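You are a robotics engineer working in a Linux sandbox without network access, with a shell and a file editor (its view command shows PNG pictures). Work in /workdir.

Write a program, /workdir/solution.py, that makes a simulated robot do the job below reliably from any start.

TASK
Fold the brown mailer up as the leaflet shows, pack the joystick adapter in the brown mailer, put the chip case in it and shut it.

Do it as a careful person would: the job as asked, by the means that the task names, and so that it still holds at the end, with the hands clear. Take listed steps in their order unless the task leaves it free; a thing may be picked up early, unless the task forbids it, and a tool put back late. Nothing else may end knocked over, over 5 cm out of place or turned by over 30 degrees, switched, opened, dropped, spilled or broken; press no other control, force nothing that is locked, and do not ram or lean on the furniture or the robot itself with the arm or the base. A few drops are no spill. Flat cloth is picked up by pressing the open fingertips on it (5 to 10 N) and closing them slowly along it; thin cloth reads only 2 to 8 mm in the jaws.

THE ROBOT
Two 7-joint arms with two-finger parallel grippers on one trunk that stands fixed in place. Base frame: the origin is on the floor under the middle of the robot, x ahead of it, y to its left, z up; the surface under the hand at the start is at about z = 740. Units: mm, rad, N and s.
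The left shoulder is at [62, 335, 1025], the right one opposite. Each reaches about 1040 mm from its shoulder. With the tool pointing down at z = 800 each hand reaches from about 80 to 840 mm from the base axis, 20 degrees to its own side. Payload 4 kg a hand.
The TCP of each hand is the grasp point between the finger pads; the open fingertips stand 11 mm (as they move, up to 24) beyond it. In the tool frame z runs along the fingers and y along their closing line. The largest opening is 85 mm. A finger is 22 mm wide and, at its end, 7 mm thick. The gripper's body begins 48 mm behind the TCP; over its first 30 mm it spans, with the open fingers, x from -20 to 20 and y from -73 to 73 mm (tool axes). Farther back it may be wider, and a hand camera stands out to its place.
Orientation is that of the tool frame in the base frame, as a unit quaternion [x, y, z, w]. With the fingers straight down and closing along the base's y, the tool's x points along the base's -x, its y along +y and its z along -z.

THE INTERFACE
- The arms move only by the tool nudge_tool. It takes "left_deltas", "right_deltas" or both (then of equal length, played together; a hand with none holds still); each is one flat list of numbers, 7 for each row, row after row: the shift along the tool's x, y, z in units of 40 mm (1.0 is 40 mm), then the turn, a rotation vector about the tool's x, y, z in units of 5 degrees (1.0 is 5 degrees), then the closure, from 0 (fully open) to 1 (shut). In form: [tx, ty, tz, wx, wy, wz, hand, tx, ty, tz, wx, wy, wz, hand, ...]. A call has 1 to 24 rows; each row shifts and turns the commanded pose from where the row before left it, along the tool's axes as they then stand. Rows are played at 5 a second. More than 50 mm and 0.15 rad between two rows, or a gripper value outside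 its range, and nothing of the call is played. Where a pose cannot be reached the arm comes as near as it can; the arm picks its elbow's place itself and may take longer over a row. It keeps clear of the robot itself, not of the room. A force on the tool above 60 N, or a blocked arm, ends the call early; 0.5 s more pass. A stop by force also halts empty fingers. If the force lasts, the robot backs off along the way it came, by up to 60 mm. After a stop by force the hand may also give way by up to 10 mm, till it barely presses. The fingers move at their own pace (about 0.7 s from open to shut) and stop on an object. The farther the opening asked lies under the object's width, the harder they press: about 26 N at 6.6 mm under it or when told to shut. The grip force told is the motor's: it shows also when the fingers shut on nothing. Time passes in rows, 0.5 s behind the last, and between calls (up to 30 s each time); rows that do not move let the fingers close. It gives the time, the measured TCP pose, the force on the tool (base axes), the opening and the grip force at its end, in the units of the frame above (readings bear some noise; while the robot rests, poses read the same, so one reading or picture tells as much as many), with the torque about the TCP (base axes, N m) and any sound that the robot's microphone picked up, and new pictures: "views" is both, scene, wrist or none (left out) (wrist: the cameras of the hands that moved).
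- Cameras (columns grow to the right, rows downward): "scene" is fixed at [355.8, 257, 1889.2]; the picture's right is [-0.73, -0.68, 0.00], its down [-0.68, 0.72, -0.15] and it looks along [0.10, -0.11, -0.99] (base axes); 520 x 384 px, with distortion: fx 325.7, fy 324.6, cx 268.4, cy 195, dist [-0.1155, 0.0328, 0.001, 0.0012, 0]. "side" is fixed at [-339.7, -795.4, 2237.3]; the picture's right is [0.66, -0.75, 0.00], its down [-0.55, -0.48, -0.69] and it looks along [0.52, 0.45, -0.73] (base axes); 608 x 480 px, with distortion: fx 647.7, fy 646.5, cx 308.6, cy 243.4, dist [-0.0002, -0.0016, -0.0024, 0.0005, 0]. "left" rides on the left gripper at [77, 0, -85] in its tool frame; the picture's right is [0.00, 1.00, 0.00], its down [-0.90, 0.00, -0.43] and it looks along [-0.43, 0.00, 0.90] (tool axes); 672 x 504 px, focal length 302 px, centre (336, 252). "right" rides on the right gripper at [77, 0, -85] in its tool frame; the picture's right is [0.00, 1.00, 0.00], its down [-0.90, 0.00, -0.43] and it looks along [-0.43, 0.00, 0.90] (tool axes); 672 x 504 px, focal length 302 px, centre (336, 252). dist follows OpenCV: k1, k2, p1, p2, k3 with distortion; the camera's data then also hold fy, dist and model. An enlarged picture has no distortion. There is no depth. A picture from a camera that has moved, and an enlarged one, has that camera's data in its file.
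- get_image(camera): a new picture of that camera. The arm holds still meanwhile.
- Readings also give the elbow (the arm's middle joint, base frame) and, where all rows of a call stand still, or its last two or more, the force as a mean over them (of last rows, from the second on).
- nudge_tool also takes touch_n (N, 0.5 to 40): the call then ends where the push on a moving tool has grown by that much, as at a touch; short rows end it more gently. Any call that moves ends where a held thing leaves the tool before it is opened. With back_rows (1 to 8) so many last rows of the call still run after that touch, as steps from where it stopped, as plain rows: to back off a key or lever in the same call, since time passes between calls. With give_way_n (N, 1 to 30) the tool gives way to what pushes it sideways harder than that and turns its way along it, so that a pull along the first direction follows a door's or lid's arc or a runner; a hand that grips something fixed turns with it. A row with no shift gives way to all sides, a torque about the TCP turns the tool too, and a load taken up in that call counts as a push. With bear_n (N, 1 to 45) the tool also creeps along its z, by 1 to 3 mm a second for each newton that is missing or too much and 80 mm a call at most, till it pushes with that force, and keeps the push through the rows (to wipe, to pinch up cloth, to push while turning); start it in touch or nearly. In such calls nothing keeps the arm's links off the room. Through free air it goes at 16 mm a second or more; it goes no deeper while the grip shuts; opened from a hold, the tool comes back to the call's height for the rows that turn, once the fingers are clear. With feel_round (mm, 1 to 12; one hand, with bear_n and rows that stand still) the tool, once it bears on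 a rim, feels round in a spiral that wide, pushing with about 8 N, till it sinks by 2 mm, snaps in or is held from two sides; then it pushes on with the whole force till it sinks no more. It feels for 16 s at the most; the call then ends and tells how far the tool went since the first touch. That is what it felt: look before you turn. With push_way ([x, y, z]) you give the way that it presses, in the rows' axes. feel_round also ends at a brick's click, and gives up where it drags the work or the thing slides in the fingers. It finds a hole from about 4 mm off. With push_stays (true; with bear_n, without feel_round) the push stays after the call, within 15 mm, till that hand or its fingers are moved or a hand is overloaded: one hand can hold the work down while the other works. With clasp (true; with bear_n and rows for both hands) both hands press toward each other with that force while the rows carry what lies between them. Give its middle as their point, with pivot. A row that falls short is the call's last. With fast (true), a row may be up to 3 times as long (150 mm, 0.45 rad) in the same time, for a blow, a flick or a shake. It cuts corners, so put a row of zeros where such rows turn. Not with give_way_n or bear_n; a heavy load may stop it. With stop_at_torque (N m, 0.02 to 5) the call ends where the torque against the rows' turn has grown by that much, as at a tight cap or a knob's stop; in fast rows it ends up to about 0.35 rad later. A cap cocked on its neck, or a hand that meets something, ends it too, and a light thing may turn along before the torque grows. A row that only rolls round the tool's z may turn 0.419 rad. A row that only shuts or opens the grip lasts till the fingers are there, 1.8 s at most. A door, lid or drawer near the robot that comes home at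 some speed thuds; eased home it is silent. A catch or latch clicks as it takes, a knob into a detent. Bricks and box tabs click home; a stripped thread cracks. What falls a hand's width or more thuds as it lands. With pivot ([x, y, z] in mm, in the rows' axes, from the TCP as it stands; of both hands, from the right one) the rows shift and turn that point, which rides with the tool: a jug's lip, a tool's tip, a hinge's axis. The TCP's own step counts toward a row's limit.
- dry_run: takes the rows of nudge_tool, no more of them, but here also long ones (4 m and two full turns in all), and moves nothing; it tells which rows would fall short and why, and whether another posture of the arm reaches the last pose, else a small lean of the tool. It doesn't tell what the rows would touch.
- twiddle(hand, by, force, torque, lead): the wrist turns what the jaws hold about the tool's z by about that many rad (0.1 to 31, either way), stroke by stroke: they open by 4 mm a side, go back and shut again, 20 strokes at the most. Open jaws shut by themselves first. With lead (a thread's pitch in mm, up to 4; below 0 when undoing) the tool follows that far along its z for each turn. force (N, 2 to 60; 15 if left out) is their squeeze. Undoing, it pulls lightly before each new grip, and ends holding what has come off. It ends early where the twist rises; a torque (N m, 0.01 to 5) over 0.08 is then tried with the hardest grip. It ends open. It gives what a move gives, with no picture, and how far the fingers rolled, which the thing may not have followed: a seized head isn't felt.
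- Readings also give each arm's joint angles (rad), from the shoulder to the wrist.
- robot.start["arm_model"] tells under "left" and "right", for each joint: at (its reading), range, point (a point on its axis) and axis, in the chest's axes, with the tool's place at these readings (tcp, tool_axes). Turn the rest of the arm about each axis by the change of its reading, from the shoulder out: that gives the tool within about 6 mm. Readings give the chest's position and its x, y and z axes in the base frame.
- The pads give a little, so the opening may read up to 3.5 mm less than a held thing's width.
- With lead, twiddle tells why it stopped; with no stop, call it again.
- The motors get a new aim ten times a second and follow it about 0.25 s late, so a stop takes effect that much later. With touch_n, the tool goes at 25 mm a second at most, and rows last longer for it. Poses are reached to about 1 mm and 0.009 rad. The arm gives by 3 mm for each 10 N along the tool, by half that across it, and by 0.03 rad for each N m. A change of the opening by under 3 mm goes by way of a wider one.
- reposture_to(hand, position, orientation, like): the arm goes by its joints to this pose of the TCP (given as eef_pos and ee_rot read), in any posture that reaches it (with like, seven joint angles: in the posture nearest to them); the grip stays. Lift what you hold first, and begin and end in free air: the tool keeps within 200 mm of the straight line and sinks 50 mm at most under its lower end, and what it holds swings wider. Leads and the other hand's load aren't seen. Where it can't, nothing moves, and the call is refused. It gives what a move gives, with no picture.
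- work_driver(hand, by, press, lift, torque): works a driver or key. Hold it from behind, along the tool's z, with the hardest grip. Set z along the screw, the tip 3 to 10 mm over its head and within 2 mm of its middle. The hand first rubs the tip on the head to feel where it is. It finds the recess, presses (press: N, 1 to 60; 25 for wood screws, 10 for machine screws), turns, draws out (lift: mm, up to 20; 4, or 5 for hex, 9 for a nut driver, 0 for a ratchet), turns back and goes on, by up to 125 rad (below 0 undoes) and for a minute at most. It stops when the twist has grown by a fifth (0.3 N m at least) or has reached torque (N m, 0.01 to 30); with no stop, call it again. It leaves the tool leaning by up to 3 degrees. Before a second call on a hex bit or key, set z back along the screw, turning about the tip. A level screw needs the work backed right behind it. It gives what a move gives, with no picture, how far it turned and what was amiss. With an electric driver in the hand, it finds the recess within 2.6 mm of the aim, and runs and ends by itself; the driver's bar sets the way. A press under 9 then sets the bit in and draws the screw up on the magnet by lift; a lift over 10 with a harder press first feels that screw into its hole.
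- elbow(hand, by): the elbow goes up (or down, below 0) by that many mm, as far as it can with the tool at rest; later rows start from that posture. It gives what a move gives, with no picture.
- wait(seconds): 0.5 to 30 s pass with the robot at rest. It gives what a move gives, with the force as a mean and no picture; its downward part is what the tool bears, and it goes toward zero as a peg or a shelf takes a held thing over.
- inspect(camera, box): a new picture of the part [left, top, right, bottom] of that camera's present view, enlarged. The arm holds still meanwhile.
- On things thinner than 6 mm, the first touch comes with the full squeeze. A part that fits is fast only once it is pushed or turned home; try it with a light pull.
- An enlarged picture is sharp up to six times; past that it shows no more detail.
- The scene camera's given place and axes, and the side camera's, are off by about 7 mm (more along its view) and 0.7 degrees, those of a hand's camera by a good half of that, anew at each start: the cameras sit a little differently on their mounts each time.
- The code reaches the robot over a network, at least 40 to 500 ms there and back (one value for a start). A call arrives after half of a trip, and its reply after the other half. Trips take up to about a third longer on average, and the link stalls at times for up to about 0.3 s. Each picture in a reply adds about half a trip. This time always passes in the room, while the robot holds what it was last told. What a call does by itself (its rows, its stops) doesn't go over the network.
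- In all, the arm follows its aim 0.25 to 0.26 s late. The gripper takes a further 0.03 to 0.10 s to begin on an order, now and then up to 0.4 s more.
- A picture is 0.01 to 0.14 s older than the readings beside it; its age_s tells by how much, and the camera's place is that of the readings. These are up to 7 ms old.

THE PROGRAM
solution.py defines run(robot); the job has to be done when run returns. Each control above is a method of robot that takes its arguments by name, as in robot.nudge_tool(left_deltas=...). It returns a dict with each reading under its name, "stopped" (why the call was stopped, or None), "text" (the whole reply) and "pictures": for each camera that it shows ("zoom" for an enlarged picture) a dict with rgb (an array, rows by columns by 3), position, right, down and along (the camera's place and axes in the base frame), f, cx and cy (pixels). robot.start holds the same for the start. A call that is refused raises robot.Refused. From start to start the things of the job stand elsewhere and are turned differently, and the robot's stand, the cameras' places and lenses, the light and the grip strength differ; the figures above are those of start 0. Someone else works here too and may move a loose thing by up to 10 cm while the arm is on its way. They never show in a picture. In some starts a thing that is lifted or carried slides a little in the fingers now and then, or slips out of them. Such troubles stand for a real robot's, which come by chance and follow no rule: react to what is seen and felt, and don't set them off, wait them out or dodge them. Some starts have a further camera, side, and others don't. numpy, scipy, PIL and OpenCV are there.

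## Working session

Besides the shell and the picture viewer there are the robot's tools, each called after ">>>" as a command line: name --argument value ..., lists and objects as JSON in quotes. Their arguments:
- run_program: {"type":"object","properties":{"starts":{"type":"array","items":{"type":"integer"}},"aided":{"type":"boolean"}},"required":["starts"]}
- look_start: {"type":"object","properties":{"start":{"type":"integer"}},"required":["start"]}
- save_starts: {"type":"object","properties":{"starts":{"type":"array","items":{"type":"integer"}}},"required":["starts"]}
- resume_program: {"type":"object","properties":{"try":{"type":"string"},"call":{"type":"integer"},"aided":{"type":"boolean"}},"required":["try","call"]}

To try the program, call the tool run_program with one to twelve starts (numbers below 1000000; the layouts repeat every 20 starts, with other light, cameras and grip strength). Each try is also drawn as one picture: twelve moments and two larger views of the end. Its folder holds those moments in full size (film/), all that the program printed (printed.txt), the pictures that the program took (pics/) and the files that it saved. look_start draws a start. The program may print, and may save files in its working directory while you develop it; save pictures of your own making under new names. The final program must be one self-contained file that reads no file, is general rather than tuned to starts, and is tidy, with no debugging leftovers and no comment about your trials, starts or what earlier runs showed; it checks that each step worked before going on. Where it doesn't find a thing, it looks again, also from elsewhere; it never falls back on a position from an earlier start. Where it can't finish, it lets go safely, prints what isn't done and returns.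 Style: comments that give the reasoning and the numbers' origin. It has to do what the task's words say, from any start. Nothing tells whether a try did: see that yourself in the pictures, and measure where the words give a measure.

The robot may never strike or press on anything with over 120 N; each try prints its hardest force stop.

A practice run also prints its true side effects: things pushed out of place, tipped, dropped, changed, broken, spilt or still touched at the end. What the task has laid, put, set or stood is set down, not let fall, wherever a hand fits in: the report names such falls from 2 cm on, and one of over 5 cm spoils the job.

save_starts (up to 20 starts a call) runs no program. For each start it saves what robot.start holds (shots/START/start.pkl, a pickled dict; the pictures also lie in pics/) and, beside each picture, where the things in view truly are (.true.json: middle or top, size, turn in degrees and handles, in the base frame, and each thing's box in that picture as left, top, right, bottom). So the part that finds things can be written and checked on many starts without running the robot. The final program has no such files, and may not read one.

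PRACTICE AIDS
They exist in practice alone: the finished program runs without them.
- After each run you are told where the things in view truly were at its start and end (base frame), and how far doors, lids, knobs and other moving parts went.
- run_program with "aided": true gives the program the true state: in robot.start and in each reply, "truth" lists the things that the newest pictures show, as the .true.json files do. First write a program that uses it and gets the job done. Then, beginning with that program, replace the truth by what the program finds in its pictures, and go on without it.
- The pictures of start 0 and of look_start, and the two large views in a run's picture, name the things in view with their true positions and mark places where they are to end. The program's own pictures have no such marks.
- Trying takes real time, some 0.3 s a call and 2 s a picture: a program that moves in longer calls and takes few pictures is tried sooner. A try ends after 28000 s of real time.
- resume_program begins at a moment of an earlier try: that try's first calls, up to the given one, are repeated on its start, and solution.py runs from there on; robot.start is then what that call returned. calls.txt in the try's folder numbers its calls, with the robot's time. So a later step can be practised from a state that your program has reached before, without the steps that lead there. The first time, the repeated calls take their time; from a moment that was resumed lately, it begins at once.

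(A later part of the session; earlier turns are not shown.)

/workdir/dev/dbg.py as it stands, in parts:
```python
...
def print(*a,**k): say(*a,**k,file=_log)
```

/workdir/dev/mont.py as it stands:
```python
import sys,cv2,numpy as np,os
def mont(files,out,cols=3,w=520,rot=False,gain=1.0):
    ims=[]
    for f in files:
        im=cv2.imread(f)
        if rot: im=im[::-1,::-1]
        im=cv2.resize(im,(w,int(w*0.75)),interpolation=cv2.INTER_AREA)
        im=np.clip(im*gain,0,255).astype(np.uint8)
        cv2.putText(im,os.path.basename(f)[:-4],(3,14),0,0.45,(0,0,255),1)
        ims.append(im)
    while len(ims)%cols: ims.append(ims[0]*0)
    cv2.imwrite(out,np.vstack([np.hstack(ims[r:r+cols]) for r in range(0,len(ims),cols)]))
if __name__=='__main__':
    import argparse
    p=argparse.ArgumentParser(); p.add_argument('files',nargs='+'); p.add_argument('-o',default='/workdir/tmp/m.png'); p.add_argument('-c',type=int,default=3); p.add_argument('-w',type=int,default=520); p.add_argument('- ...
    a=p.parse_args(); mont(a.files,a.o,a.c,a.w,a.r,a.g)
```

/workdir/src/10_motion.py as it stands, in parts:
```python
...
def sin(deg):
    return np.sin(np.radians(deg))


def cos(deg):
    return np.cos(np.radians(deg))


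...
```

```bash
cd /workdir && echo ==11; cut -c1-200 runs/046_start11/log.txt | tail -42; echo ==13;  cut -c1-200 runs/046_start13/log.txt | tail -28
```

```text
==11
#35 press 78s l [ -0.5 166.9   7.8] d[-0.5  1.9 19.1] e1 F[ 6.8 -6.5 23.6] w0.0 ey50   
#36 press 79s l [ -0.9 167.2   7.7] d[-0.9  2.2 20.8] e1 F[ 6.4 -5.3 25.8] w0.0 ey50   
#37 kink_flap 81s r [ -0.3 268.4   2.5] d[-0.3  2.3  1.6] e0 F[3.1 1.3 6.3] w40.9 ey-242   
#38 kink_flap 84s r [ -1.5 261.7   2.6] d[-1.5 -4.4  1.6] e1 F[1.8 9.1 7.4] w41.8 ey-232   
#39 kink_flap 87s r [ -1.2 254.6  29.2] d[0.8 4.8 0.4] e0 F[-1.1 10.2  0.9] w41.8 ey-234   
#40 kink_flap 88s r [ -1.1 271.8  29.5] d[-1.1 -6.3 -1.5] e1 F[-1.1 -0.6 -0.1] w40.4 ey-248   
#41 fold_back_w 91s l [  0.  164.4  22.1] d[ 0.  -0.6  0.1] e0 F[-0.7  0.  -0.1] w0.0 ey51   
#41 fold_back_w 91s r [ -0.3 272.8  41.9] d[-0.3  0.   0.7] e0 F[-0.4  0.1  1.2] w60.3 ey-424   
#42 fold_back_w 94s l [ -0.1 -34.7   7.9] d[-0.1  0.3  9.4] e0 F[ 5.7 -3.  16.3] w0.0 ey140   
#42 fold_back_w 94s r [  0.9 273.5  42. ] d[0.9 0.7 0.8] e0 F[ 0.9  0.1 -0.8] w60.3 ey-424   
#43 press 95s l [ -1.  -34.3   7.9] d[-1.   0.7 14.1] e1 F[ 5.9 -3.4 21.6] w0.0 ey139   
#44 press 96s l [ -1.2 -34.2   7.9] d[-1.2  0.8 16.6] e0 F[10.3 -5.7 26.2] w0.0 ey140   
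#45 fold_back_w 99s r [  0.  211.2 102.9] d[ 0.  -1.9 -1. ] e0 F[-0.5  1.3 -0.2] w60.5 ey-385   
#46 fold_back_w 102s r [ -3.5 -38.3 179.6] d[-3.5  3.9  0.3] e1 F[0.1 0.4 0.8] w34.8 ey-110   
#47 fold_back_w 105s r [  2.1 221.3 189.9] d[ 2.1 -2.2 -1.1] e0 F[ 0.5 -0.2  0.4] w34.7 ey-402   
#48 crease_back 109s r [ -1.4 209.6 128.2] d[-1.4 -0.9  1.4] e0 F[ 0.2 -0.2  0.2] w0.0 ey-339   
#50 crease_back 115s r [ 1.4 25.2 29.3] d[1.4 7.8 5.3] e0 F[ 6.7 11.6 10.5] w0.0 ey-182   
#51 set_crease 117s r [ 0.1 20.3 23.6] d[0.1 7.9 9.3] e0 F[ 9.4 14.6 18.1] w0.0 ey-175   
#52 set_crease 129s l [ -5.  -34.6   7.7]  F[ 3.8 -4.8 23.8] w0.0 ey141   
#52 set_crease 129s r [-0.5 19.2 21.9]  F[ 6.2 11.2 14.2] w0.0 ey-176   
#53 crease_back 131s r [-0.9 94.  47.4] d[-0.9  1.3  0.9] e0 F[ 0.3  0.2 -0.6] w0.0 ey-218   
#54 fold_long_w 135s l [ -12.1 -149.6  171.7] d[-0.1  0.4  1.7] e0 F[-0.6  0.  -0.3] w40.0 ey200   
#54 fold_long_w 135s r [ -0.2 126.2 247.5] d[0.7 2.2 0.1] e0 F[-1.  -0.4 -0.5] w0.0 ey-250   
@9 135s 583,-8,-180    T  M[-4.  1.  1.] y0.0 t0 bw=89 fw=1 l=-18 lbe=-28 rbe=-28 tf=7
#56 fold_front_ 136s l [ -14.9 -126.2   40.1] d[-2.9  0.3  0.1] e0 F[ 0.5  0.7 -0.2] w40.0 ey142   
#58 fold_front_ 145s r [ 7.7 -4.4 28.8] d[ 2.7  0.6 -1.2] e0 F[-1.  -0.1 -0.4] w0.0 ey-22   
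#59 fold_front_ 147s r [ 2.9 11.8  4.7] d[-2.1 -2.2  8.6] e0 F[ 1.2  0.7 13.2] w0.0 ey0   
#60 press 148s r [ 2.9 11.8  4.6] d[-2.1 -2.2 14.4] e1 F[ 7.4  3.8 25.9] w0.0 ey1   
#61 kink_flap 149s l [ -9.1 -99.1   2.7] d[2.9 1.5 1.7] e0 F[1.3 0.3 6.3] w40.0 ey127   
#62 kink_flap 152s l [-10.1 -96.5   2.4] d[1.9 4.1 1.5] e1 F[ 2.7 -9.7  7.3] w41.6 ey120   
#63 kink_flap 156s l [ -8.3 -73.7  32. ] d[2.6 9.9 0.5] e1 F[-0.1  0.3  0.3] w40.0 ey123   
#64 kink_flap 157s l [ -12.1 -114.3   32.3] d[-0.1 -1.7  1.3] e0 F[-0.6  0.3 -0.2] w40.0 ey140   
#65 fold_front_ 160s l [-16.  -91.6  42.6] d[ -4.  -12.3  -2.1] e2 F[ -0.7 -14.5   2.3] w41.1 ey295   
#66 fold_front_ 164s l [-13.   -5.8  31.6] d[-1.   0.7 -2.5] e0 F[ 0.3 -0.6 -0.4] w26.0 ey258   
#67 set_crease 166s l [-12.4  -7.2  35.9] d[0.6 0.2 1.4] e0 F[ 0.  -0.4 -0. ] w26.0 ey257   
#68 set_crease 168s l [-13.   -6.3  33.6] d[-0.6 -0.3 -0.1] e0 F[ 0.   0.1 -0. ] w26.0 ey256   
#69 set_crease 180s l [-13.   -6.3  33.7]  F[-0.   0.  -0.1] w26.0 ey256   
#69 set_crease 180s r [ 0.2 12.4  4.6]  F[ 3.8  4.7 26.1] w0.0 ey0   
#70 fold_front_ 183s l [-11.8 -86.6  96.4] d[ 0.2  0.3 -0.4] e0 F[-0.1  0.2  0. ] w26.0 ey299   
#71 fold_long_w 184s l [  -9.4 -152.3  168.8] d[-1.4 -1.3 -1.2] e0 F[-0.4  1.1 -0.8] w39.9 ey225   
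#71 fold_long_w 184s r [  0.3 -12.3  84.7] d[-4.7 -1.3  4.6] e0 F[-0.2 -0.8 -0.3] w0.0 ey-66   
@10 184s 587,-9,-180    T  M[-2.  4.  1.] y-2.0 t0 bw=85 fw=10 l=-18 lbe=-28 rbe=-28 tf=7
==13
#77 fold_front_ 176s l [-12.4 -11.4  36.8] d[-0.4 -4.9  2.7] e1 F[ 1.  -9.5  6.5] w27.4 ey310   
#78 set_crease 177s l [-12.9 -10.9  31.2] d[-0.9 -7.3  2.5] e1 F[  2.3 -13.6   6.5] w28.8 ey310   
#79 set_crease 190s l [-13.5  -9.   31.2]  F[  1.  -10.5   5.4] w28.3 ey309   
#79 set_crease 190s r [ 2.7 15.   4.6]  F[ 4.9  4.9 28.3] w0.0 ey-55   
#80 fold_front_ 194s l [-12.6 -86.2  96.4] d[-0.6  0.7 -0.3] e0 F[ 0.   0.5 -0.8] w26.5 ey347   
#81 fold_long_w 196s l [ -11.  -149.4  171. ] d[0.  0.6 1. ] e0 F[-0.3 -0.3  0.8] w40.5 ey250   
#81 fold_long_w 196s r [  4.3 -10.6  81.8] d[-0.7  0.4  0.8] e0 F[ 0.1  0.4 -0.3] w0.0 ey-111   
@12 196s 429,-10,-179    T  M[0. 0. 1.] y0.0 t0 bw=82 fw=88 l=-7 lbe=-28 lfe=-14 rbe=-28 rfe=-14 tf=8
#83 fold_ends 197s l [ -40.  -220.3  128.4] d[-0.2 -0.9 -1.6] e0 F[ 0.1 -0.5 -0.5] w0.1 ey274   
#84 take_wall 201s r [-45.7 -56.4  79.5] d[-0.7  0.1 -0.5] e0 F[-0.4  0.3  0.9] w34.0 ey-154   
#85 take_wall 204s r [-44.2 -55.8  28. ] d[ 0.8  0.7 -0. ] e0 F[ 0.3  0.2 -0.1] w2.9 ey-138   
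#86 carry 208s r [-91.1  96.6  28.4] d[-0.3  0.   0.4] e0 F[-0.4  0.4 -0.3] w2.9 ey-164   
#87 watch 210s l [-107.7 -137.8  131.6] d[0.8 0.4 1.6] e0 F[-0.3 -0.2 -0.7] w0.1 ey232   
@13 210s 465,-60,90    T  M[-1. -0.  2.] y0.0 t1 bw=82 fw=89 l=-7 lbe=-28 lfe=-14 rfe=-14
#89 fold_ear 212s l [166.6 105.3  50.5] d[ 1.7 -0.6  6.5] e1 F[ 0.2  0.3 -0.1] w0.1 J4=2.33 ey434  stopped in row 6 (left hand): the arm was blocked (upper arm on someth 
#90 fold_ear 213s l [141.7 104.7  40.5] d[87.5 66.2 20.5] e15 F[0.2 0.8 0.3] w0.1 ey436  stopped in row 2 (left hand): the arm was blocked (upper arm on someth 
#91 fold_ear 216s l [176.4  22.   44.5] d[ 1.7 -1.  -1.4] e0 F[-0.   0.6  0.2] w0.1 ey431   
#92 fold_ear 218s l [ 160.4 -103.5   61.8] d[ 0.7 -0.4  1.8] e1 F[-0.4  0.6 -0.2] w0.1 ey324   
#93 fold_ear 224s l [ 60.3 -33.   29.2] d[ 1.6  1.4 -0.8] e0 F[ 0.2  0.7 -0.4] w0.1 ey284   
#94 fold_ear 226s l [173.6 -28.2  59.3] d[-0.8 -0.5 -0.7] e0 F[ 0.2 -1.3  0. ] w0.1 ey348   
#95 watch 228s l [190.1 -70.7 131. ] d[ 0.1 -0.7  1. ] e1 F[-0.3  0.5  0.3] w0.1 ey262   
@14 228s 465,-61,90    T  M[0. 0. 2.] y0.0 t1 bw=81 fw=89 l=-7 lbe=-28 lfe=-13 rfe=86
#97 let_go 232s r [-190.7  -69.9  130.9] d[-0.7  0.1  0.9] e0 F[-0.5 -0.   0.5] w0.1 ey-403   
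#98 take_wall 235s l [ 44.6 -56.7  79. ] d[-0.4 -0.2 -1. ] e0 F[-0.9  0.1 -0.8] w33.9 ey55   
#99 take_wall 239s l [ 44.5 -56.5  29.6] d[-0.5  0.   1.6] e0 F[ 0.2 -0.1  0.3] w3.0 ey42   
#100 carry 240s l [ 96.  -55.6  27.9] d[-0.   0.9 -0.1] e0 F[-0.3 -0.1  1.3] w3.0 ey64   
#101 watch 241s r [-138.7  -69.8  129.7] d[ 0.3  0.2 -0.3] e0 F[ 0.2 -0.5  0. ] w0.1 ey-376   
@15 241s 465,-10,90    T  M[-0.  1.  2.] y0.0 t0 bw=81 fw=90 l=-6 lfe=-13 rW=1 rbe=-29 rfe=85
```

```bash
cd /workdir && python3 dev/mont.py runs/046_start13/film/08*.png runs/046_start13/film/09*.png runs/046_start13/film/10*.png runs/046_start13/film/11*.png -c 2 -w 600; ls runs/046_start13/film;  echo ==5;  cut -c1-200 runs/046_start5/log.txt | grep -n -E "^@" | cut -c1-200 | tail -22; cut -c1-200 runs/046_start5/log.txt | tail -24
```

```text
00_0s.png
01_18s.png
02_30s.png
03_54s.png
04_79s.png
05_90s.png
06_108s.png
07_126s.png
08_158s.png
09_190s.png
10_212s.png
11_241s.png
==5
44:@7 117s 451,-9,-180    T  M[-1.  0.  1.] y0.0 t0 bw=90 fw=1 l=-11 lbe=-28 rbe=-28 tf=7
61:@8 169s 452,-9,-180    T  M[-1.  1.  1.] y0.0 t0 bw=83 fw=88 l=-11 lbe=-28 lfe=-16 rbe=-28 rfe=-16 tf=7
67:@9 183s 480,-60,90    T  M[-2. -1.  2.] y0.0 t0 bw=81 fw=90 l=-11 lbe=-28 lfe=-16 rfe=-16
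75:@10 206s 481,-62,90    T  M[0. 0. 2.] y0.0 t0 bw=78 fw=90 l=-11 lbe=-26 lfe=-16 rbe=87 rfe=87
81:@11 221s 480,-10,90    T  M[-2. -0.  2.] y0.0 t1 bw=78 fw=89 l=-11 lfe=-16 rW=1 rbe=87 rfe=86
90:@12 252s 480,-12,90    T  M[1. 0. 2.] y0.0 t1 bw=91 fw=89 l=-6 lW=1 lbe=86 lfe=87 rW=1 rbe=87 rfe=86
106:@13 287s 480,-11,90    T  M[-1.  1.  2.] y0.0 t0 bw=88 fw=90 l=-7 lfe=90 liw=99 low=90 lwt=80 rW=1 rbe=86 rfe=86
112:@14 304s 480,-130,90    T  M[-1. -1.  3.] y0.0 t1 bw=88 fw=90 l=-7 lW=1 lbe=90 lfe=90 liw=99 low=90 lwt=80 rbe=86 rfe=86
128:@15 340s 481,-131,90    T  M[0. 0. 2.] y0.0 t0 bw=87 fw=90 l=-8 lbe=90 lfe=90 liw=99 low=90 lwt=80 rfe=90 riw=98 row=90 rwt=81
130:@16 joystick adapter [564.0, 288.0, 748.0] 157.0
132:@17 joystick adapter [564.0, 288.0, 748.0] 157.0
138:@18 inside [31.  2. 11.]
140:@19 372s 481,-131,90    T  M[-1. -0.  1.] y0.0 t0 lW=1 lbe=90 lfe=90 liw=99 low=90 lwt=80 rW=1 rbe=90 rfe=90 riw=98 row=90 rwt=81
141:@20 chip case [342.0, -365.0, 748.0] -90.0
143:@21 chip case [342.0, -365.0, 748.0] -90.0
149:@22 inside [-30.   2.  11.]
151:@23 394s 481,-132,90    T  M[0. 0. 1.] y0.0 t0 lW=1 lbe=90 lfe=90 liw=99 low=90 lwt=80 rW=1 rbe=90 rfe=90 riw=98 row=90 rwt=81
156:@24 405s 480,-130,90    T  M[-0.  1.  2.] y0.0 t0 bw=87 fw=90 l=-8 lbe=90 lfe=90 liw=99 low=90 lwt=80 rfe=90 riw=98 row=90 rwt=81
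166:@25 439s 479,-130,90    T  M[0. 0. 2.] y0.0 t0 bw=91 fw=90 l=-11 lW=1 lbe=90 lfe=90 liw=99 low=90 lwt=81 rfe=90 riw=98 rwt=81
172:@26 455s 480,-10,90    T  M[1. 1. 4.] y0.0 t1 bw=91 fw=90 l=-10 lfe=90 liw=99 lwt=81 rW=90 rbe=90 rfe=90 riw=98 row=90 rwt=81
179:@27 475s 479,-9,90    T  M[0. 0. 1.] y0.0 t0 lW=88 lbe=90 lfe=90 liw=99 low=90 lwt=81 rW=90 rbe=90 rfe=90 riw=98 row=90 rwt=81
195:@28 516s 479,-9,90    T  M[-4. 10.  1.] y-3.0 t0 fw=89 l=54 lW=88 lbe=90 lfe=90 liw=99 low=90 lwt=81 rW=90 rfe=90 rwt=81 tf=44
@26 455s 480,-10,90    T  M[1. 1. 4.] y0.0 t1 bw=91 fw=90 l=-10 lfe=90 liw=99 lwt=81 rW=90 rbe=90 rfe=90 riw=98 row=90 rwt=81
#173 crease_wing 457s r [-168.7  102.3  122. ] d[0.1 2.2 2. ] e0 F[-1.  -0.3  0.8] w0.0 ey-509   
#174 crease_wing 460s r [-92.   23.5 108.3] d[-2.  -1.2 -0.7] e0 F[-2.1  1.4 -0.8] w0.0 ey-462   
#175 crease_wing 465s r [-47.8  43.7 105.4] d[-1.7 -1.3 -1. ] e0 F[-0.9 -1.4 -0.1] w0.0 ey-428   
#176 crease_wing 468s r [-165.    29.9  125.8] d[ 0.6 -1.5 -2.4] e1 F[-0.4  0.3  0.6] w0.0 ey-491   
#177 let_go 472s l [188.9 -71.1 130.6] d[-1.1 -1.1  0.6] e0 F[ 0.8  0.3 -0.3] w0.1 ey232   
#178 watch 475s r [-190.   -67.1  130.3] d[-0.   2.9  0.3] e0 F[ 0.1  0.2 -0.9] w0.0 ey-319   
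@27 475s 479,-9,90    T  M[0. 0. 1.] y0.0 t0 lW=88 lbe=90 lfe=90 liw=99 low=90 lwt=81 rW=90 rbe=90 rfe=90 riw=98 row=90 rwt=81
#180 shut_lid 480s l [96.9 -0.7 61.1] d[-0.1 -0.7  6.4] e1 F[ 0.6  2.7 12.3] w50.8 ey168   
#181 press 482s l [96.9 -1.  61. ] d[-0.1 -1.   8.6] e1 F[ 1.4  3.3 16.3] w51.4 ey169   
#182 shut_lid 487s r [-30.7  71.6 223.6] d[-0.7 -1.8  2.4] e0 F[ 0.  -0.8 -0.2] w85.0 ey-262   
#183 shut_lid 491s r [-28.3 -24.8 150.3] d[ 1.7  0.5 -0.7] e0 F[0.2 2.7 0.2] w85.0 ey-145   
#184 shut_lid 492s r [-29.3 -24.  143.6] d[ 0.7 -1.7 40.4] e60 F[-0.6  2.2  1.9] w53.4 ey-144  stopped in row 3 (left hand): the held thing left the tool; the comman 
#185 shut_lid 496s r [-30.3 -30.4  87.1] d[-0.3 -0.2  1.4] e1 F[ 0.2 -2.1  2. ] w33.0 ey-230   
#186 shut_lid 499s r [-29.8 -56.   57. ] d[ 0.2 -0.3  7.6] e1 F[-2.6  1.6 12. ] w72.1 ey-237   
#187 press 500s r [-29.7 -55.8  56.9] d[ 0.3 -0.1  5.4] e1 F[-1.4  0.8 10.1] w71.5 ey-239   
#188 press 502s r [-29.7 -55.7  57. ] d[ 0.3 -0.   4.3] e1 F[-0.9  1.3  8.8] w71.2 ey-234   
#189 press 503s r [-29.8 -55.7  57.3] d[0.2 0.  3.8] e0 F[ 0.4 -0.6  5.8] w71.2 ey-240   
#190 shut_lid 510s l [97.3 -3.4 59.6]  F[ 0.4 -0.6  1.5] w49.7 ey171   
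#190 shut_lid 510s r [-29.8 -55.7  57.2]  F[0.3 0.4 6.3] w71.2 ey-238   
#191 shut_lid 512s r [-30.4 -55.8 125.4] d[-0.4 -0.1  2. ] e0 F[-0.1  0.5 -0.3] w70.2 ey-241   
#191 shut_lid 512s l [97.2 -4.3 88.8] d[ 0.2 -4.3  6.4] e1 F[-0.4 -0.3 -0.7] w49.7 ey173   
#192 watch 516s l [190.  -68.4 130.8] d[0.  1.6 0.8] e0 F[ 1.   0.1 -0.9] w0.1 ey235   
@28 516s 479,-9,90    T  M[-4. 10.  1.] y-3.0 t0 fw=89 l=54 lW=88 lbe=90 lfe=90 liw=99 low=90 lwt=81 rW=90 rfe=90 rwt=81 tf=44
```

View /workdir/tmp/m.png

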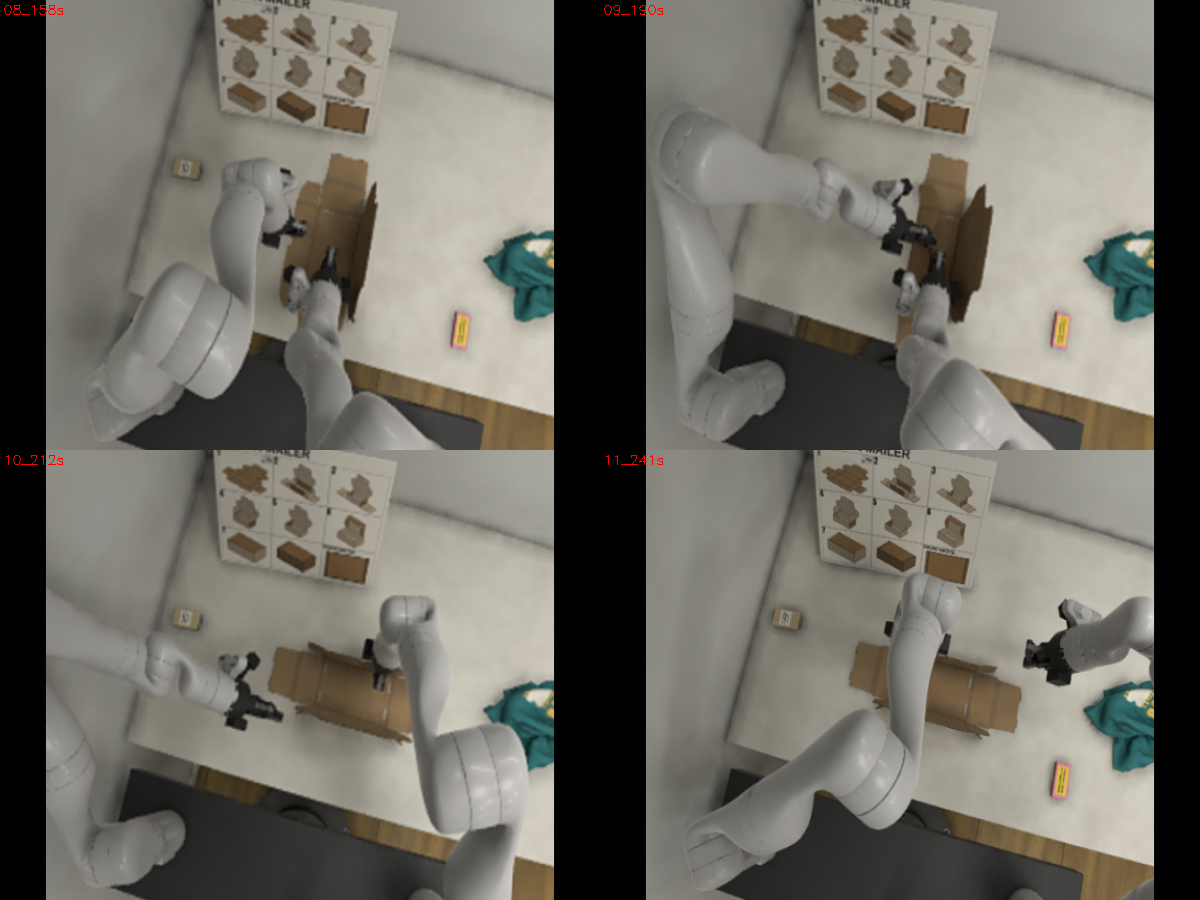

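```bash
cd /workdir
cat dev/mont.py; cat > dev/looks.py <<'E'
import pickle,glob,cv2,numpy as np
def load(f):
    d=pickle.load(open(f,'rb'))
    for p in d['pics'].values(): p['rgb']=cv2.imdecode(p['rgb'],1)
    d['file']=f
    return d
def looks(pat): return [load(f) for f in sorted(glob.glob(pat))]
def sheet(ims,labels,cols,w,out='tmp/m.png'):
    h=int(w*ims[0].shape[0]/ims[0].shape[1]); rows=-(-len(ims)//cols); S=np.zeros((rows*h,cols*w,3),np.uint8)
    for i,(im,l) in enumerate(zip(ims,labels)):
        t=cv2.resize(im,(w,h),interpolation=cv2.INTER_AREA)[:,:,::-1].copy(); cv2.putText(t,str(l),(3,14),0,0.45,(0,0,255),1)
        S[i//cols*h:(i//cols+1)*h,i%cols*w:(i%cols+1)*w]=t
    cv2.imwrite(out,S)
E
python3 - <<'E'
import sys; sys.path.insert(0,'dev')
from looks import *
L=looks('runs/046_start9/look_*.pkl'); ims=[];lab=[]
for d in L:
    for h,p in d['pics'].items(): ims.append(p['rgb']); lab.append(d['file'][-14:-4]+h[0])
print(len(ims)); sheet(ims[:20],lab[:20],5,380); sheet(ims[20:],lab[20:],5,380,'tmp/m2.png')
E
```

```text
import sys,cv2,numpy as np,os
def mont(files,out,cols=3,w=520,rot=False,gain=1.0):
    ims=[]
    for f in files:
        im=cv2.imread(f)
        if rot: im=im[::-1,::-1]
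        im=cv2.resize(im,(w,int(w*0.75)),interpolation=cv2.INTER_AREA)
        im=np.clip(im*gain,0,255).astype(np.uint8)
        cv2.putText(im,os.path.basename(f)[:-4],(3,14),0,0.45,(0,0,255),1)
        ims.append(im)
    while len(ims)%cols: ims.append(ims[0]*0)
    cv2.imwrite(out,np.vstack([np.hstack(ims[r:r+cols]) for r in range(0,len(ims),cols)]))
if __name__=='__main__':
    import argparse
    p=argparse.ArgumentParser(); p.add_argument('files',nargs='+'); p.add_argument('-o',default='/workdir/tmp/m.png'); p.add_argument('-c',type=int,default=3); p.add_argument('-w',type=int,default=520); p.add_argument('-r',action='store_true'); p.add_argument('-g',type=float,default=1.0)
    a=p.parse_args(); mont(a.files,a.o,a.c,a.w,a.r,a.g)
35
```

View /workdir/tmp/m.png

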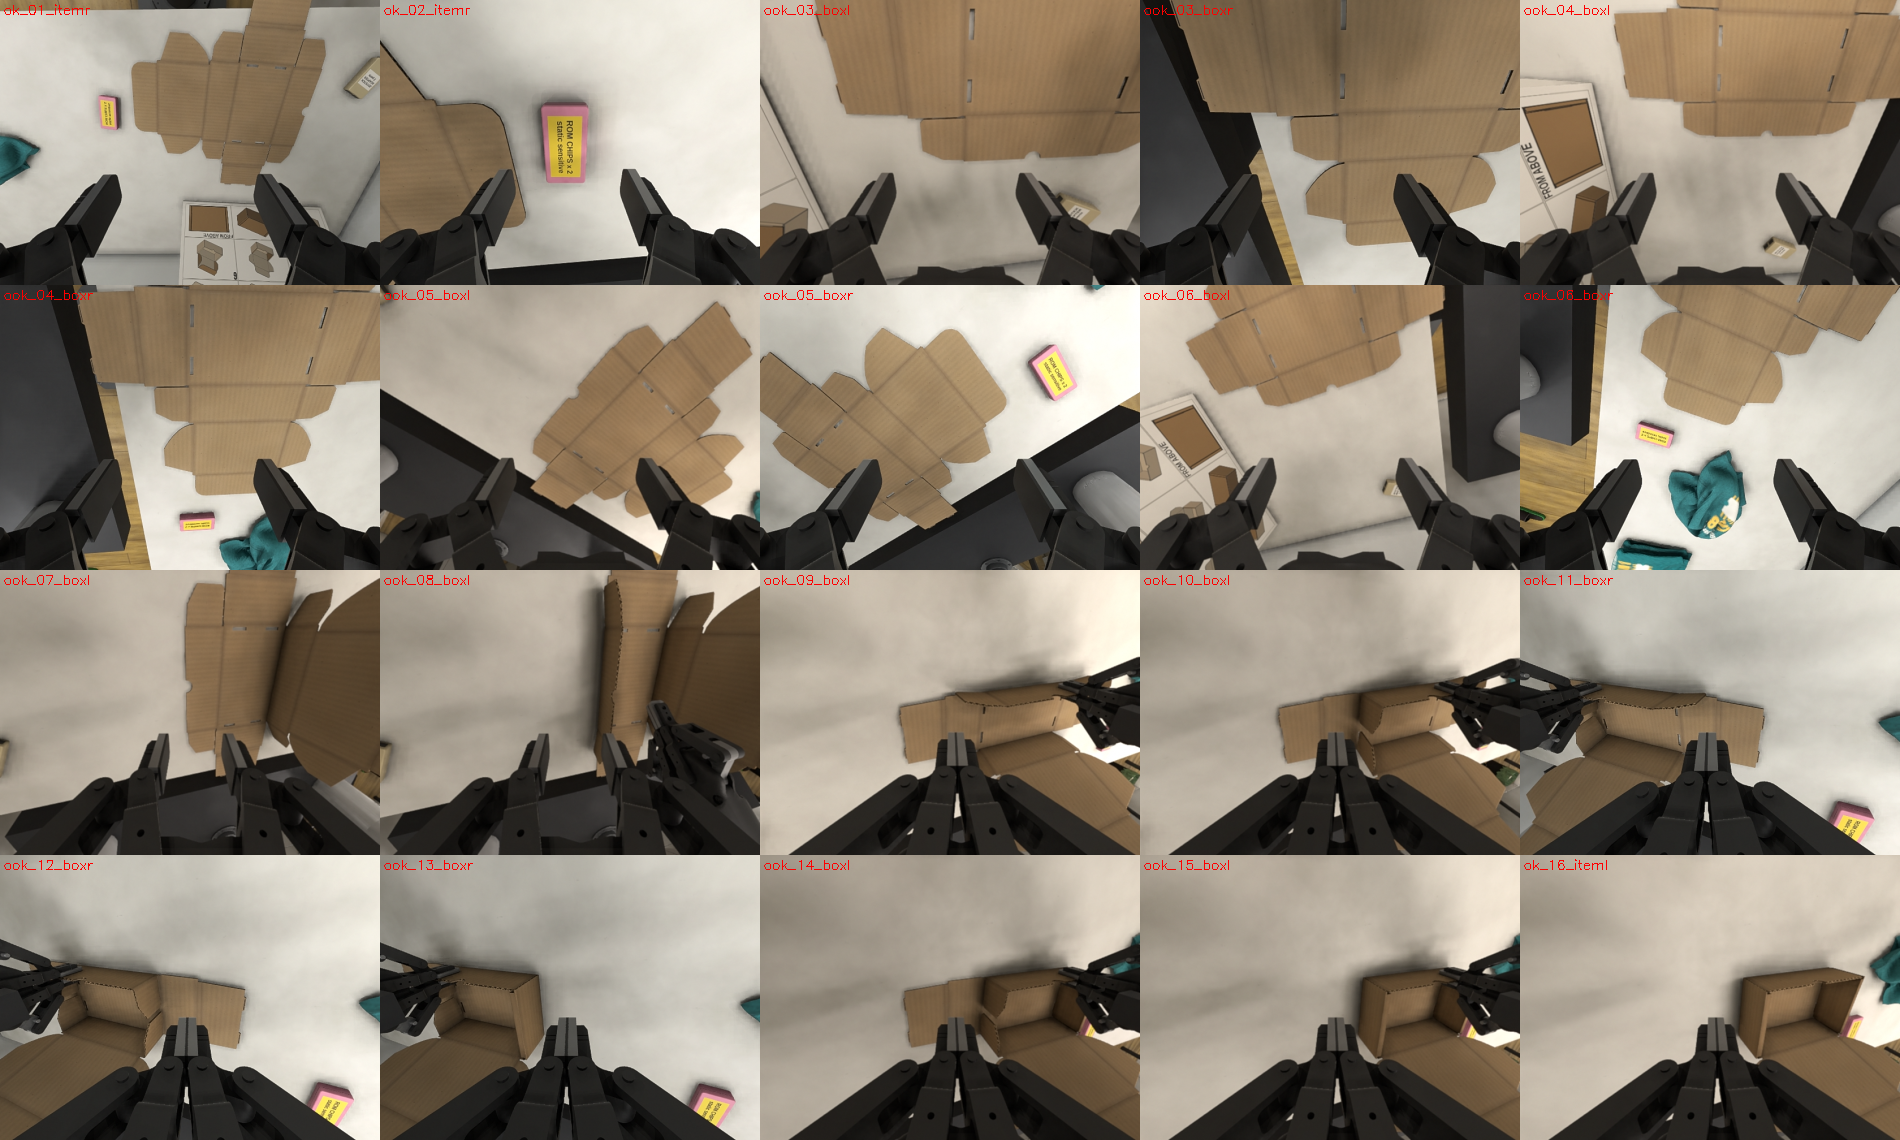

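View /workdir/tmp/m2.png

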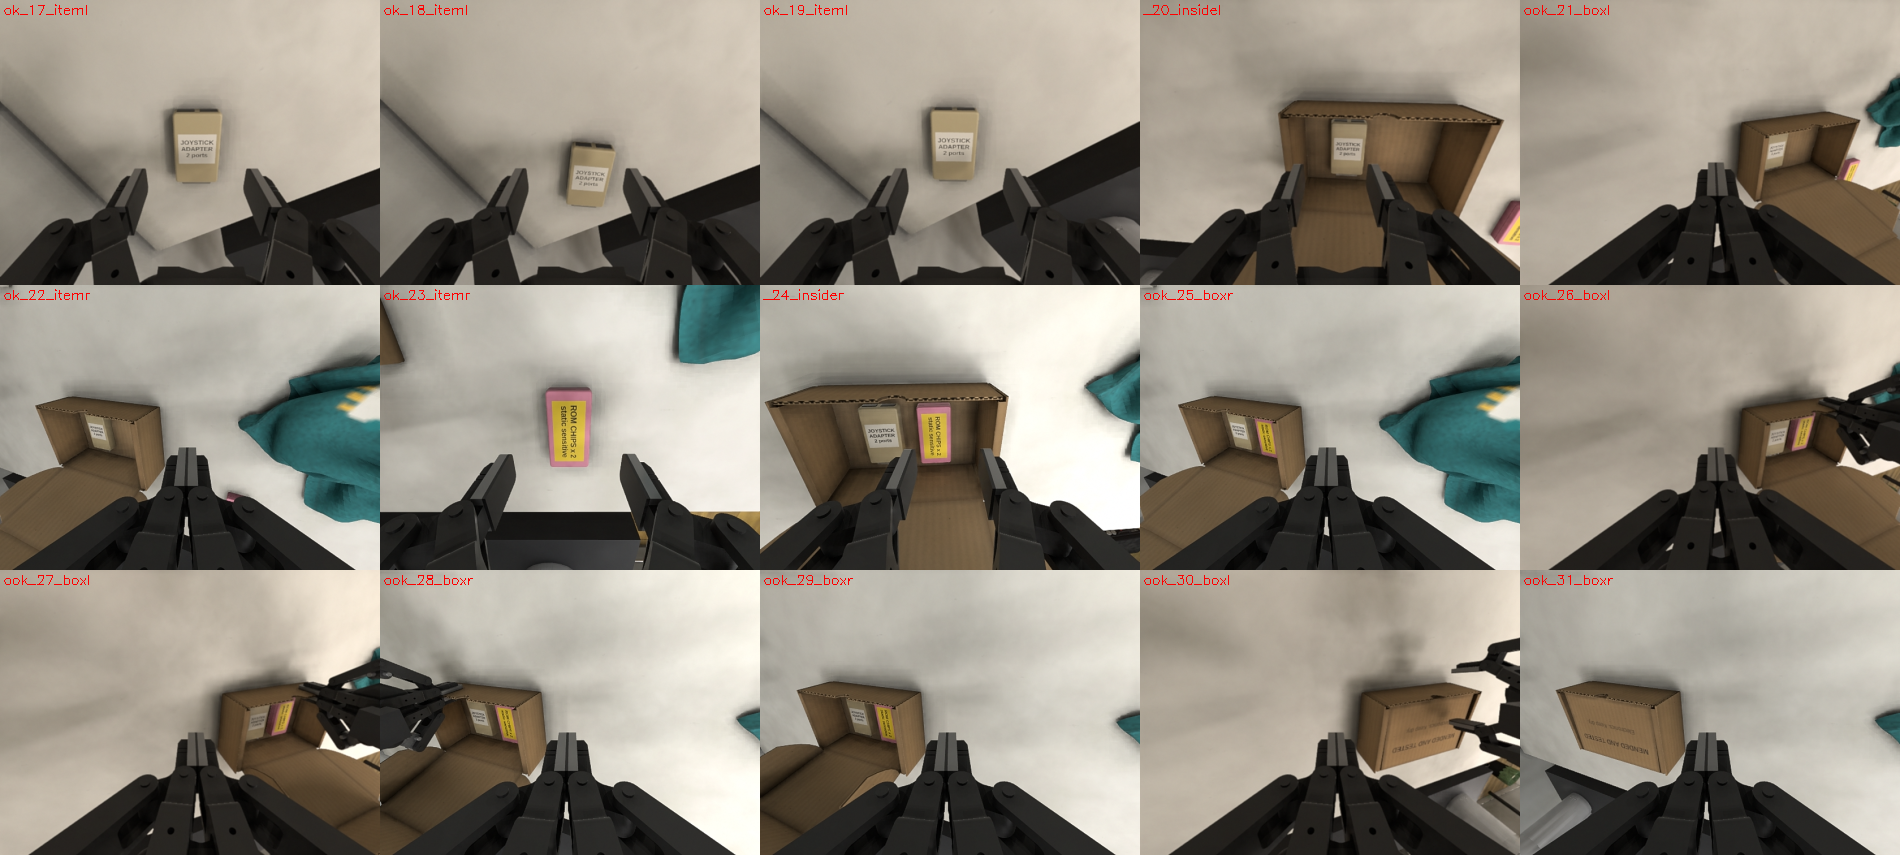

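```bash
cd /workdir && python3 - <<'E'
import sys; sys.path.insert(0,'dev')
from looks import *
L=looks('runs/046_start9/look_*.pkl')
def crop(i,h,x,y,s=110):
    im=L[i-1]['pics'][h]['rgb']; return cv2.resize(im[y:y+int(s*.75),x:x+s],(440,330),interpolation=cv2.INTER_NEAREST)
L5=looks('runs/046_start5/look_*.pkl')
ims=[crop(5,'left',400,110),crop(5,'right',320,120),crop(4,'left',260,170),crop(8,'left',370,100),crop(13,'right',220,180),crop(15,'left',380,180),crop(20,'left',240,160),crop(30,'left',370,190)]
sheet(ims,range(8),4,440)
p=L[4]['pics']['left']; print({k:v for k,v in p.items() if k!='rgb'})
print(L[14]['truth'].keys()); print(L[14]['truth']['brown mailer']); print(L[14]['truth']['brown mailer lid'])
import pickle
s=pickle.load(open('shots/3/start.pkl','rb'))
for k,p in s['pictures'].items(): print(k,{a:(b if a!='rgb' else b.shape) for a,b in p.items()})
E
```

```text
{'position': array([ 470.8,  150.9, 1023.5]), 'right': array([ 0.6395, -0.7688,  0.0015]), 'down': array([-0.6938, -0.5764,  0.4318]), 'along': array([-0.331 , -0.2772, -0.902 ]), 'f': 302.3, 'cx': 336.0, 'cy': 252.0, 'age_s': 0.017, 'tcp': [412.8, 102.6, 939.7], 'rot': [0.94, 0.341, -0.001, 0.001], 'width': 85.4}
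dict_keys(['brown mailer', 'joystick adapter', 'brown mailer inside', 'chip case', 'brown mailer front wall', 'brown mailer left front ear', 'brown mailer left inner wall', 'brown mailer left wall top', 'brown mailer left outer wall', 'brown mailer left back ear', 'brown mailer back wall', 'brown mailer right front ear', 'brown mailer right inner wall', 'brown mailer right wall top', 'brown mailer right outer wall', 'brown mailer lid'])
{'name': 'brown mailer', 'centre': [457.0, -135.0, 742.0], 'size': [186.0, 113.0, 3.0], 'yaw': 90.0, 'tilt': 0, 'foot_top_z': [740.0, 743.0]}
{'name': 'brown mailer lid', 'centre': [384.0, -135.0, 856.0], 'moves': 'turns', 'axis': [0.0, 1.0, 0.0], 'pivot': [397.0, -135.0, 803.0], 'now': -11.2, 'shut_open': [90.0, 0.0]}
scene {'position': array([ 295.7,  347.7, 1738.7]), 'right': array([-0.7922, -0.6103,  0.    ]), 'down': array([-0.5724,  0.743 , -0.3468]), 'along': array([ 0.2117, -0.2747, -0.9379]), 'f': 429.3, 'cx': 268.4, 'cy': 195.0, 'fy': 427.9, 'dist': array([-0.1155,  0.0328,  0.001 ,  0.0012,  0.    ]), 'model': 'radial', 'age_s': 0.064, 'rgb': (384, 520, 3)}
right {'position': array([ 381.9,  -28.7, 1073.9]), 'right': array([3.e-04, 1.e+00, 5.e-04]), 'down': array([ 9.032e-01, -6.000e-04,  4.294e-01]), 'along': array([ 4.294e-01,  4.000e-04, -9.032e-01]), 'f': 302.3, 'cx': 336.0, 'cy': 252.0, 'age_s': 0.036, 'rgb': (504, 672, 3)}
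left {'position': array([ 346.8,  464.9, 1165.9]), 'right': array([-2.e-04,  1.e+00, -2.e-04]), 'down': array([9.030e-01, 2.000e-04, 4.296e-01]), 'along': array([ 4.296e-01, -1.000e-04, -9.030e-01]), 'f': 302.3, 'cx': 336.0, 'cy': 252.0, 'age_s': 0.053, 'rgb': (504, 672, 3)}
side {'position': array([ 368. , -524.1, 1383.2]), 'right': array([ 0.9768, -0.2143,  0.    ]), 'down': array([-0.1356, -0.6184, -0.7741]), 'along': array([ 0.1658,  0.7561, -0.6331]), 'f': 550.0, 'cx': 308.6, 'cy': 243.4, 'fy': 549.0, 'dist': array([-0.0002, -0.0016, -0.0024,  0.0005,  0.    ]), 'model': 'radial', 'age_s': 0.075, 'rgb': (480, 608, 3)}
```

View /workdir/tmp/m.png

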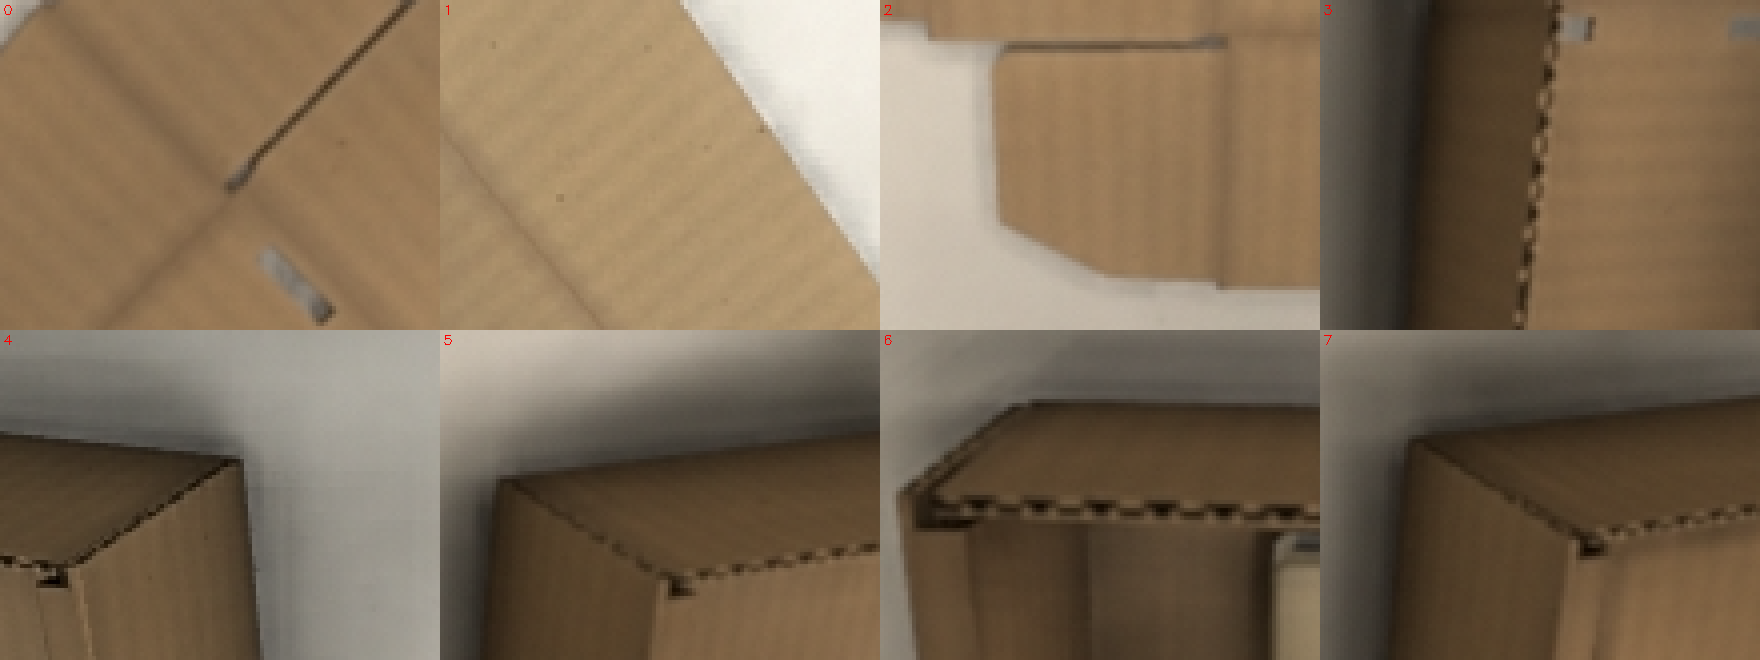

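```bash
cd /workdir && cat > tmp/col.py <<'E'
import sys; sys.path.insert(0,'dev')
from looks import *
import json
def logc(rgb):
    L=np.log(cv2.GaussianBlur(rgb.astype(np.float32),(0,0),0.8)+4); return np.dstack([L[...,0]-L[...,1],L[...,1]-L[...,2]]),L.mean(2)
def white(rgb):
    c,l=logc(rgb); ok=(rgb.max(2)<250)&(rgb.min(2)>60)&(abs(c).max(2)<0.22)
    h,xe,ye=np.histogram2d(c[ok][:,0],c[ok][:,1],44,[(-.22,.22)]*2); h=cv2.GaussianBlur(h,(0,0),1.2); i,j=np.unravel_index(h.argmax(),h.shape)
    return np.array([xe[i]+.005,ye[j]+.005])
def proj(p,X):
    d=np.atleast_2d(X)-p['position']; z=d@p['along']; x=d@p['right']/z; y=d@p['down']/z
    if 'dist' in p:
        k1,k2,p1,p2,k3=p['dist']; r=x*x+y*y; s=1+k1*r+k2*r*r; x,y=x*s+2*p1*x*y+p2*(r+2*x*x),y*s+p1*(r+2*y*y)+2*p2*x*y
    return np.c_[p['cx']+p['f']*x,p['cy']+p.get('fy',p['f'])*y]
if __name__=='__main__':
  np.set_printoptions(precision=2,suppress=True)
  for n in range(20):
    s=pickle.load(open(f'shots/{n}/start.pkl','rb'))
    for cam in('scene','left','right'):
        p=s['pictures'][cam]; T={t['name']:t for t in json.load(open(glob.glob(f'shots/{n}/pics/*{cam}.true.json')[0]))} if 1 else 0
        w=white(p['rgb']); c,l=logc(p['rgb']); c=c-w; o=[]
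        for nm,offs in(('brown mailer',[(0,0),(50,20),(-50,-20),(0,170),(0,90)]),('joystick adapter',[(0,27),(0,-27),(10,27),(-10,-27)]),('chip case',[(16,0),(-16,0),(0,34),(0,-34)]),('chip case',[(9,20),(-9,-20),(9,-20),(-9,20)])):
            if nm not in T: o.append('      -       '); continue
            t=T[nm]; a=np.radians(t['yaw']); X=np.array([[t['centre'][0]+u*np.cos(a)-v*np.sin(a),t['centre'][1]+u*np.sin(a)+v*np.cos(a),743 if nm[0]=='b' else 756] for u,v in offs])
            q=np.round(proj(p,X)).astype(int); q=q[(q>=0).all(1)&(q[:,0]<c.shape[1])&(q[:,1]<c.shape[0])]
            o.append(str(np.median(c[q[:,1],q[:,0]],0)) if len(q) else '      -       ')
        print(n,cam[0],w,*o)
E
head -c 600 shots/3/pics/*scene.true.json; python3 tmp/col.py 2>&1 | head -64
```

```text
{"time_s": 0.0, "things": [{"name": "brown mailer", "centre": [477.0, 174.0, 741.0], "size": [186.0, 113.0, 3.0], "yaw": -57.0, "tilt": 0, "foot_top_z": [740.0, 743.0], "box": [221, 203, 276, 282]}, {"name": "joystick adapter", "centre": [535.0, 485.0, 748.0], "size": [42.0, 77.0, 17.0], "yaw": 13.0, "tilt": 0, "foot_top_z": [740.0, 757.0], "box": [133, 313, 152, 330]}, {"name": "brown mailer inside", "top": [480.0, 176.0, 743.0], "size": [142.0, 86.0], "yaw": -57.0}, {"name": "chip case", "centre": [468.0, -116.0, 748.0], "size": [38.0, 76.0, 16.0], "yaw": -70.0, "tilt": 0, "foot_top_z": [740Traceback (most recent call last):
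  File "/workdir/tmp/col.py", line 20, in <module>
    p=s['pictures'][cam]; T={t['name']:t for t in json.load(open(glob.glob(f'shots/{n}/pics/*{cam}.true.json')[0]))} if 1 else 0
                             ~^^^^^^^^
TypeError: string indices must be integers, not 'str'
```

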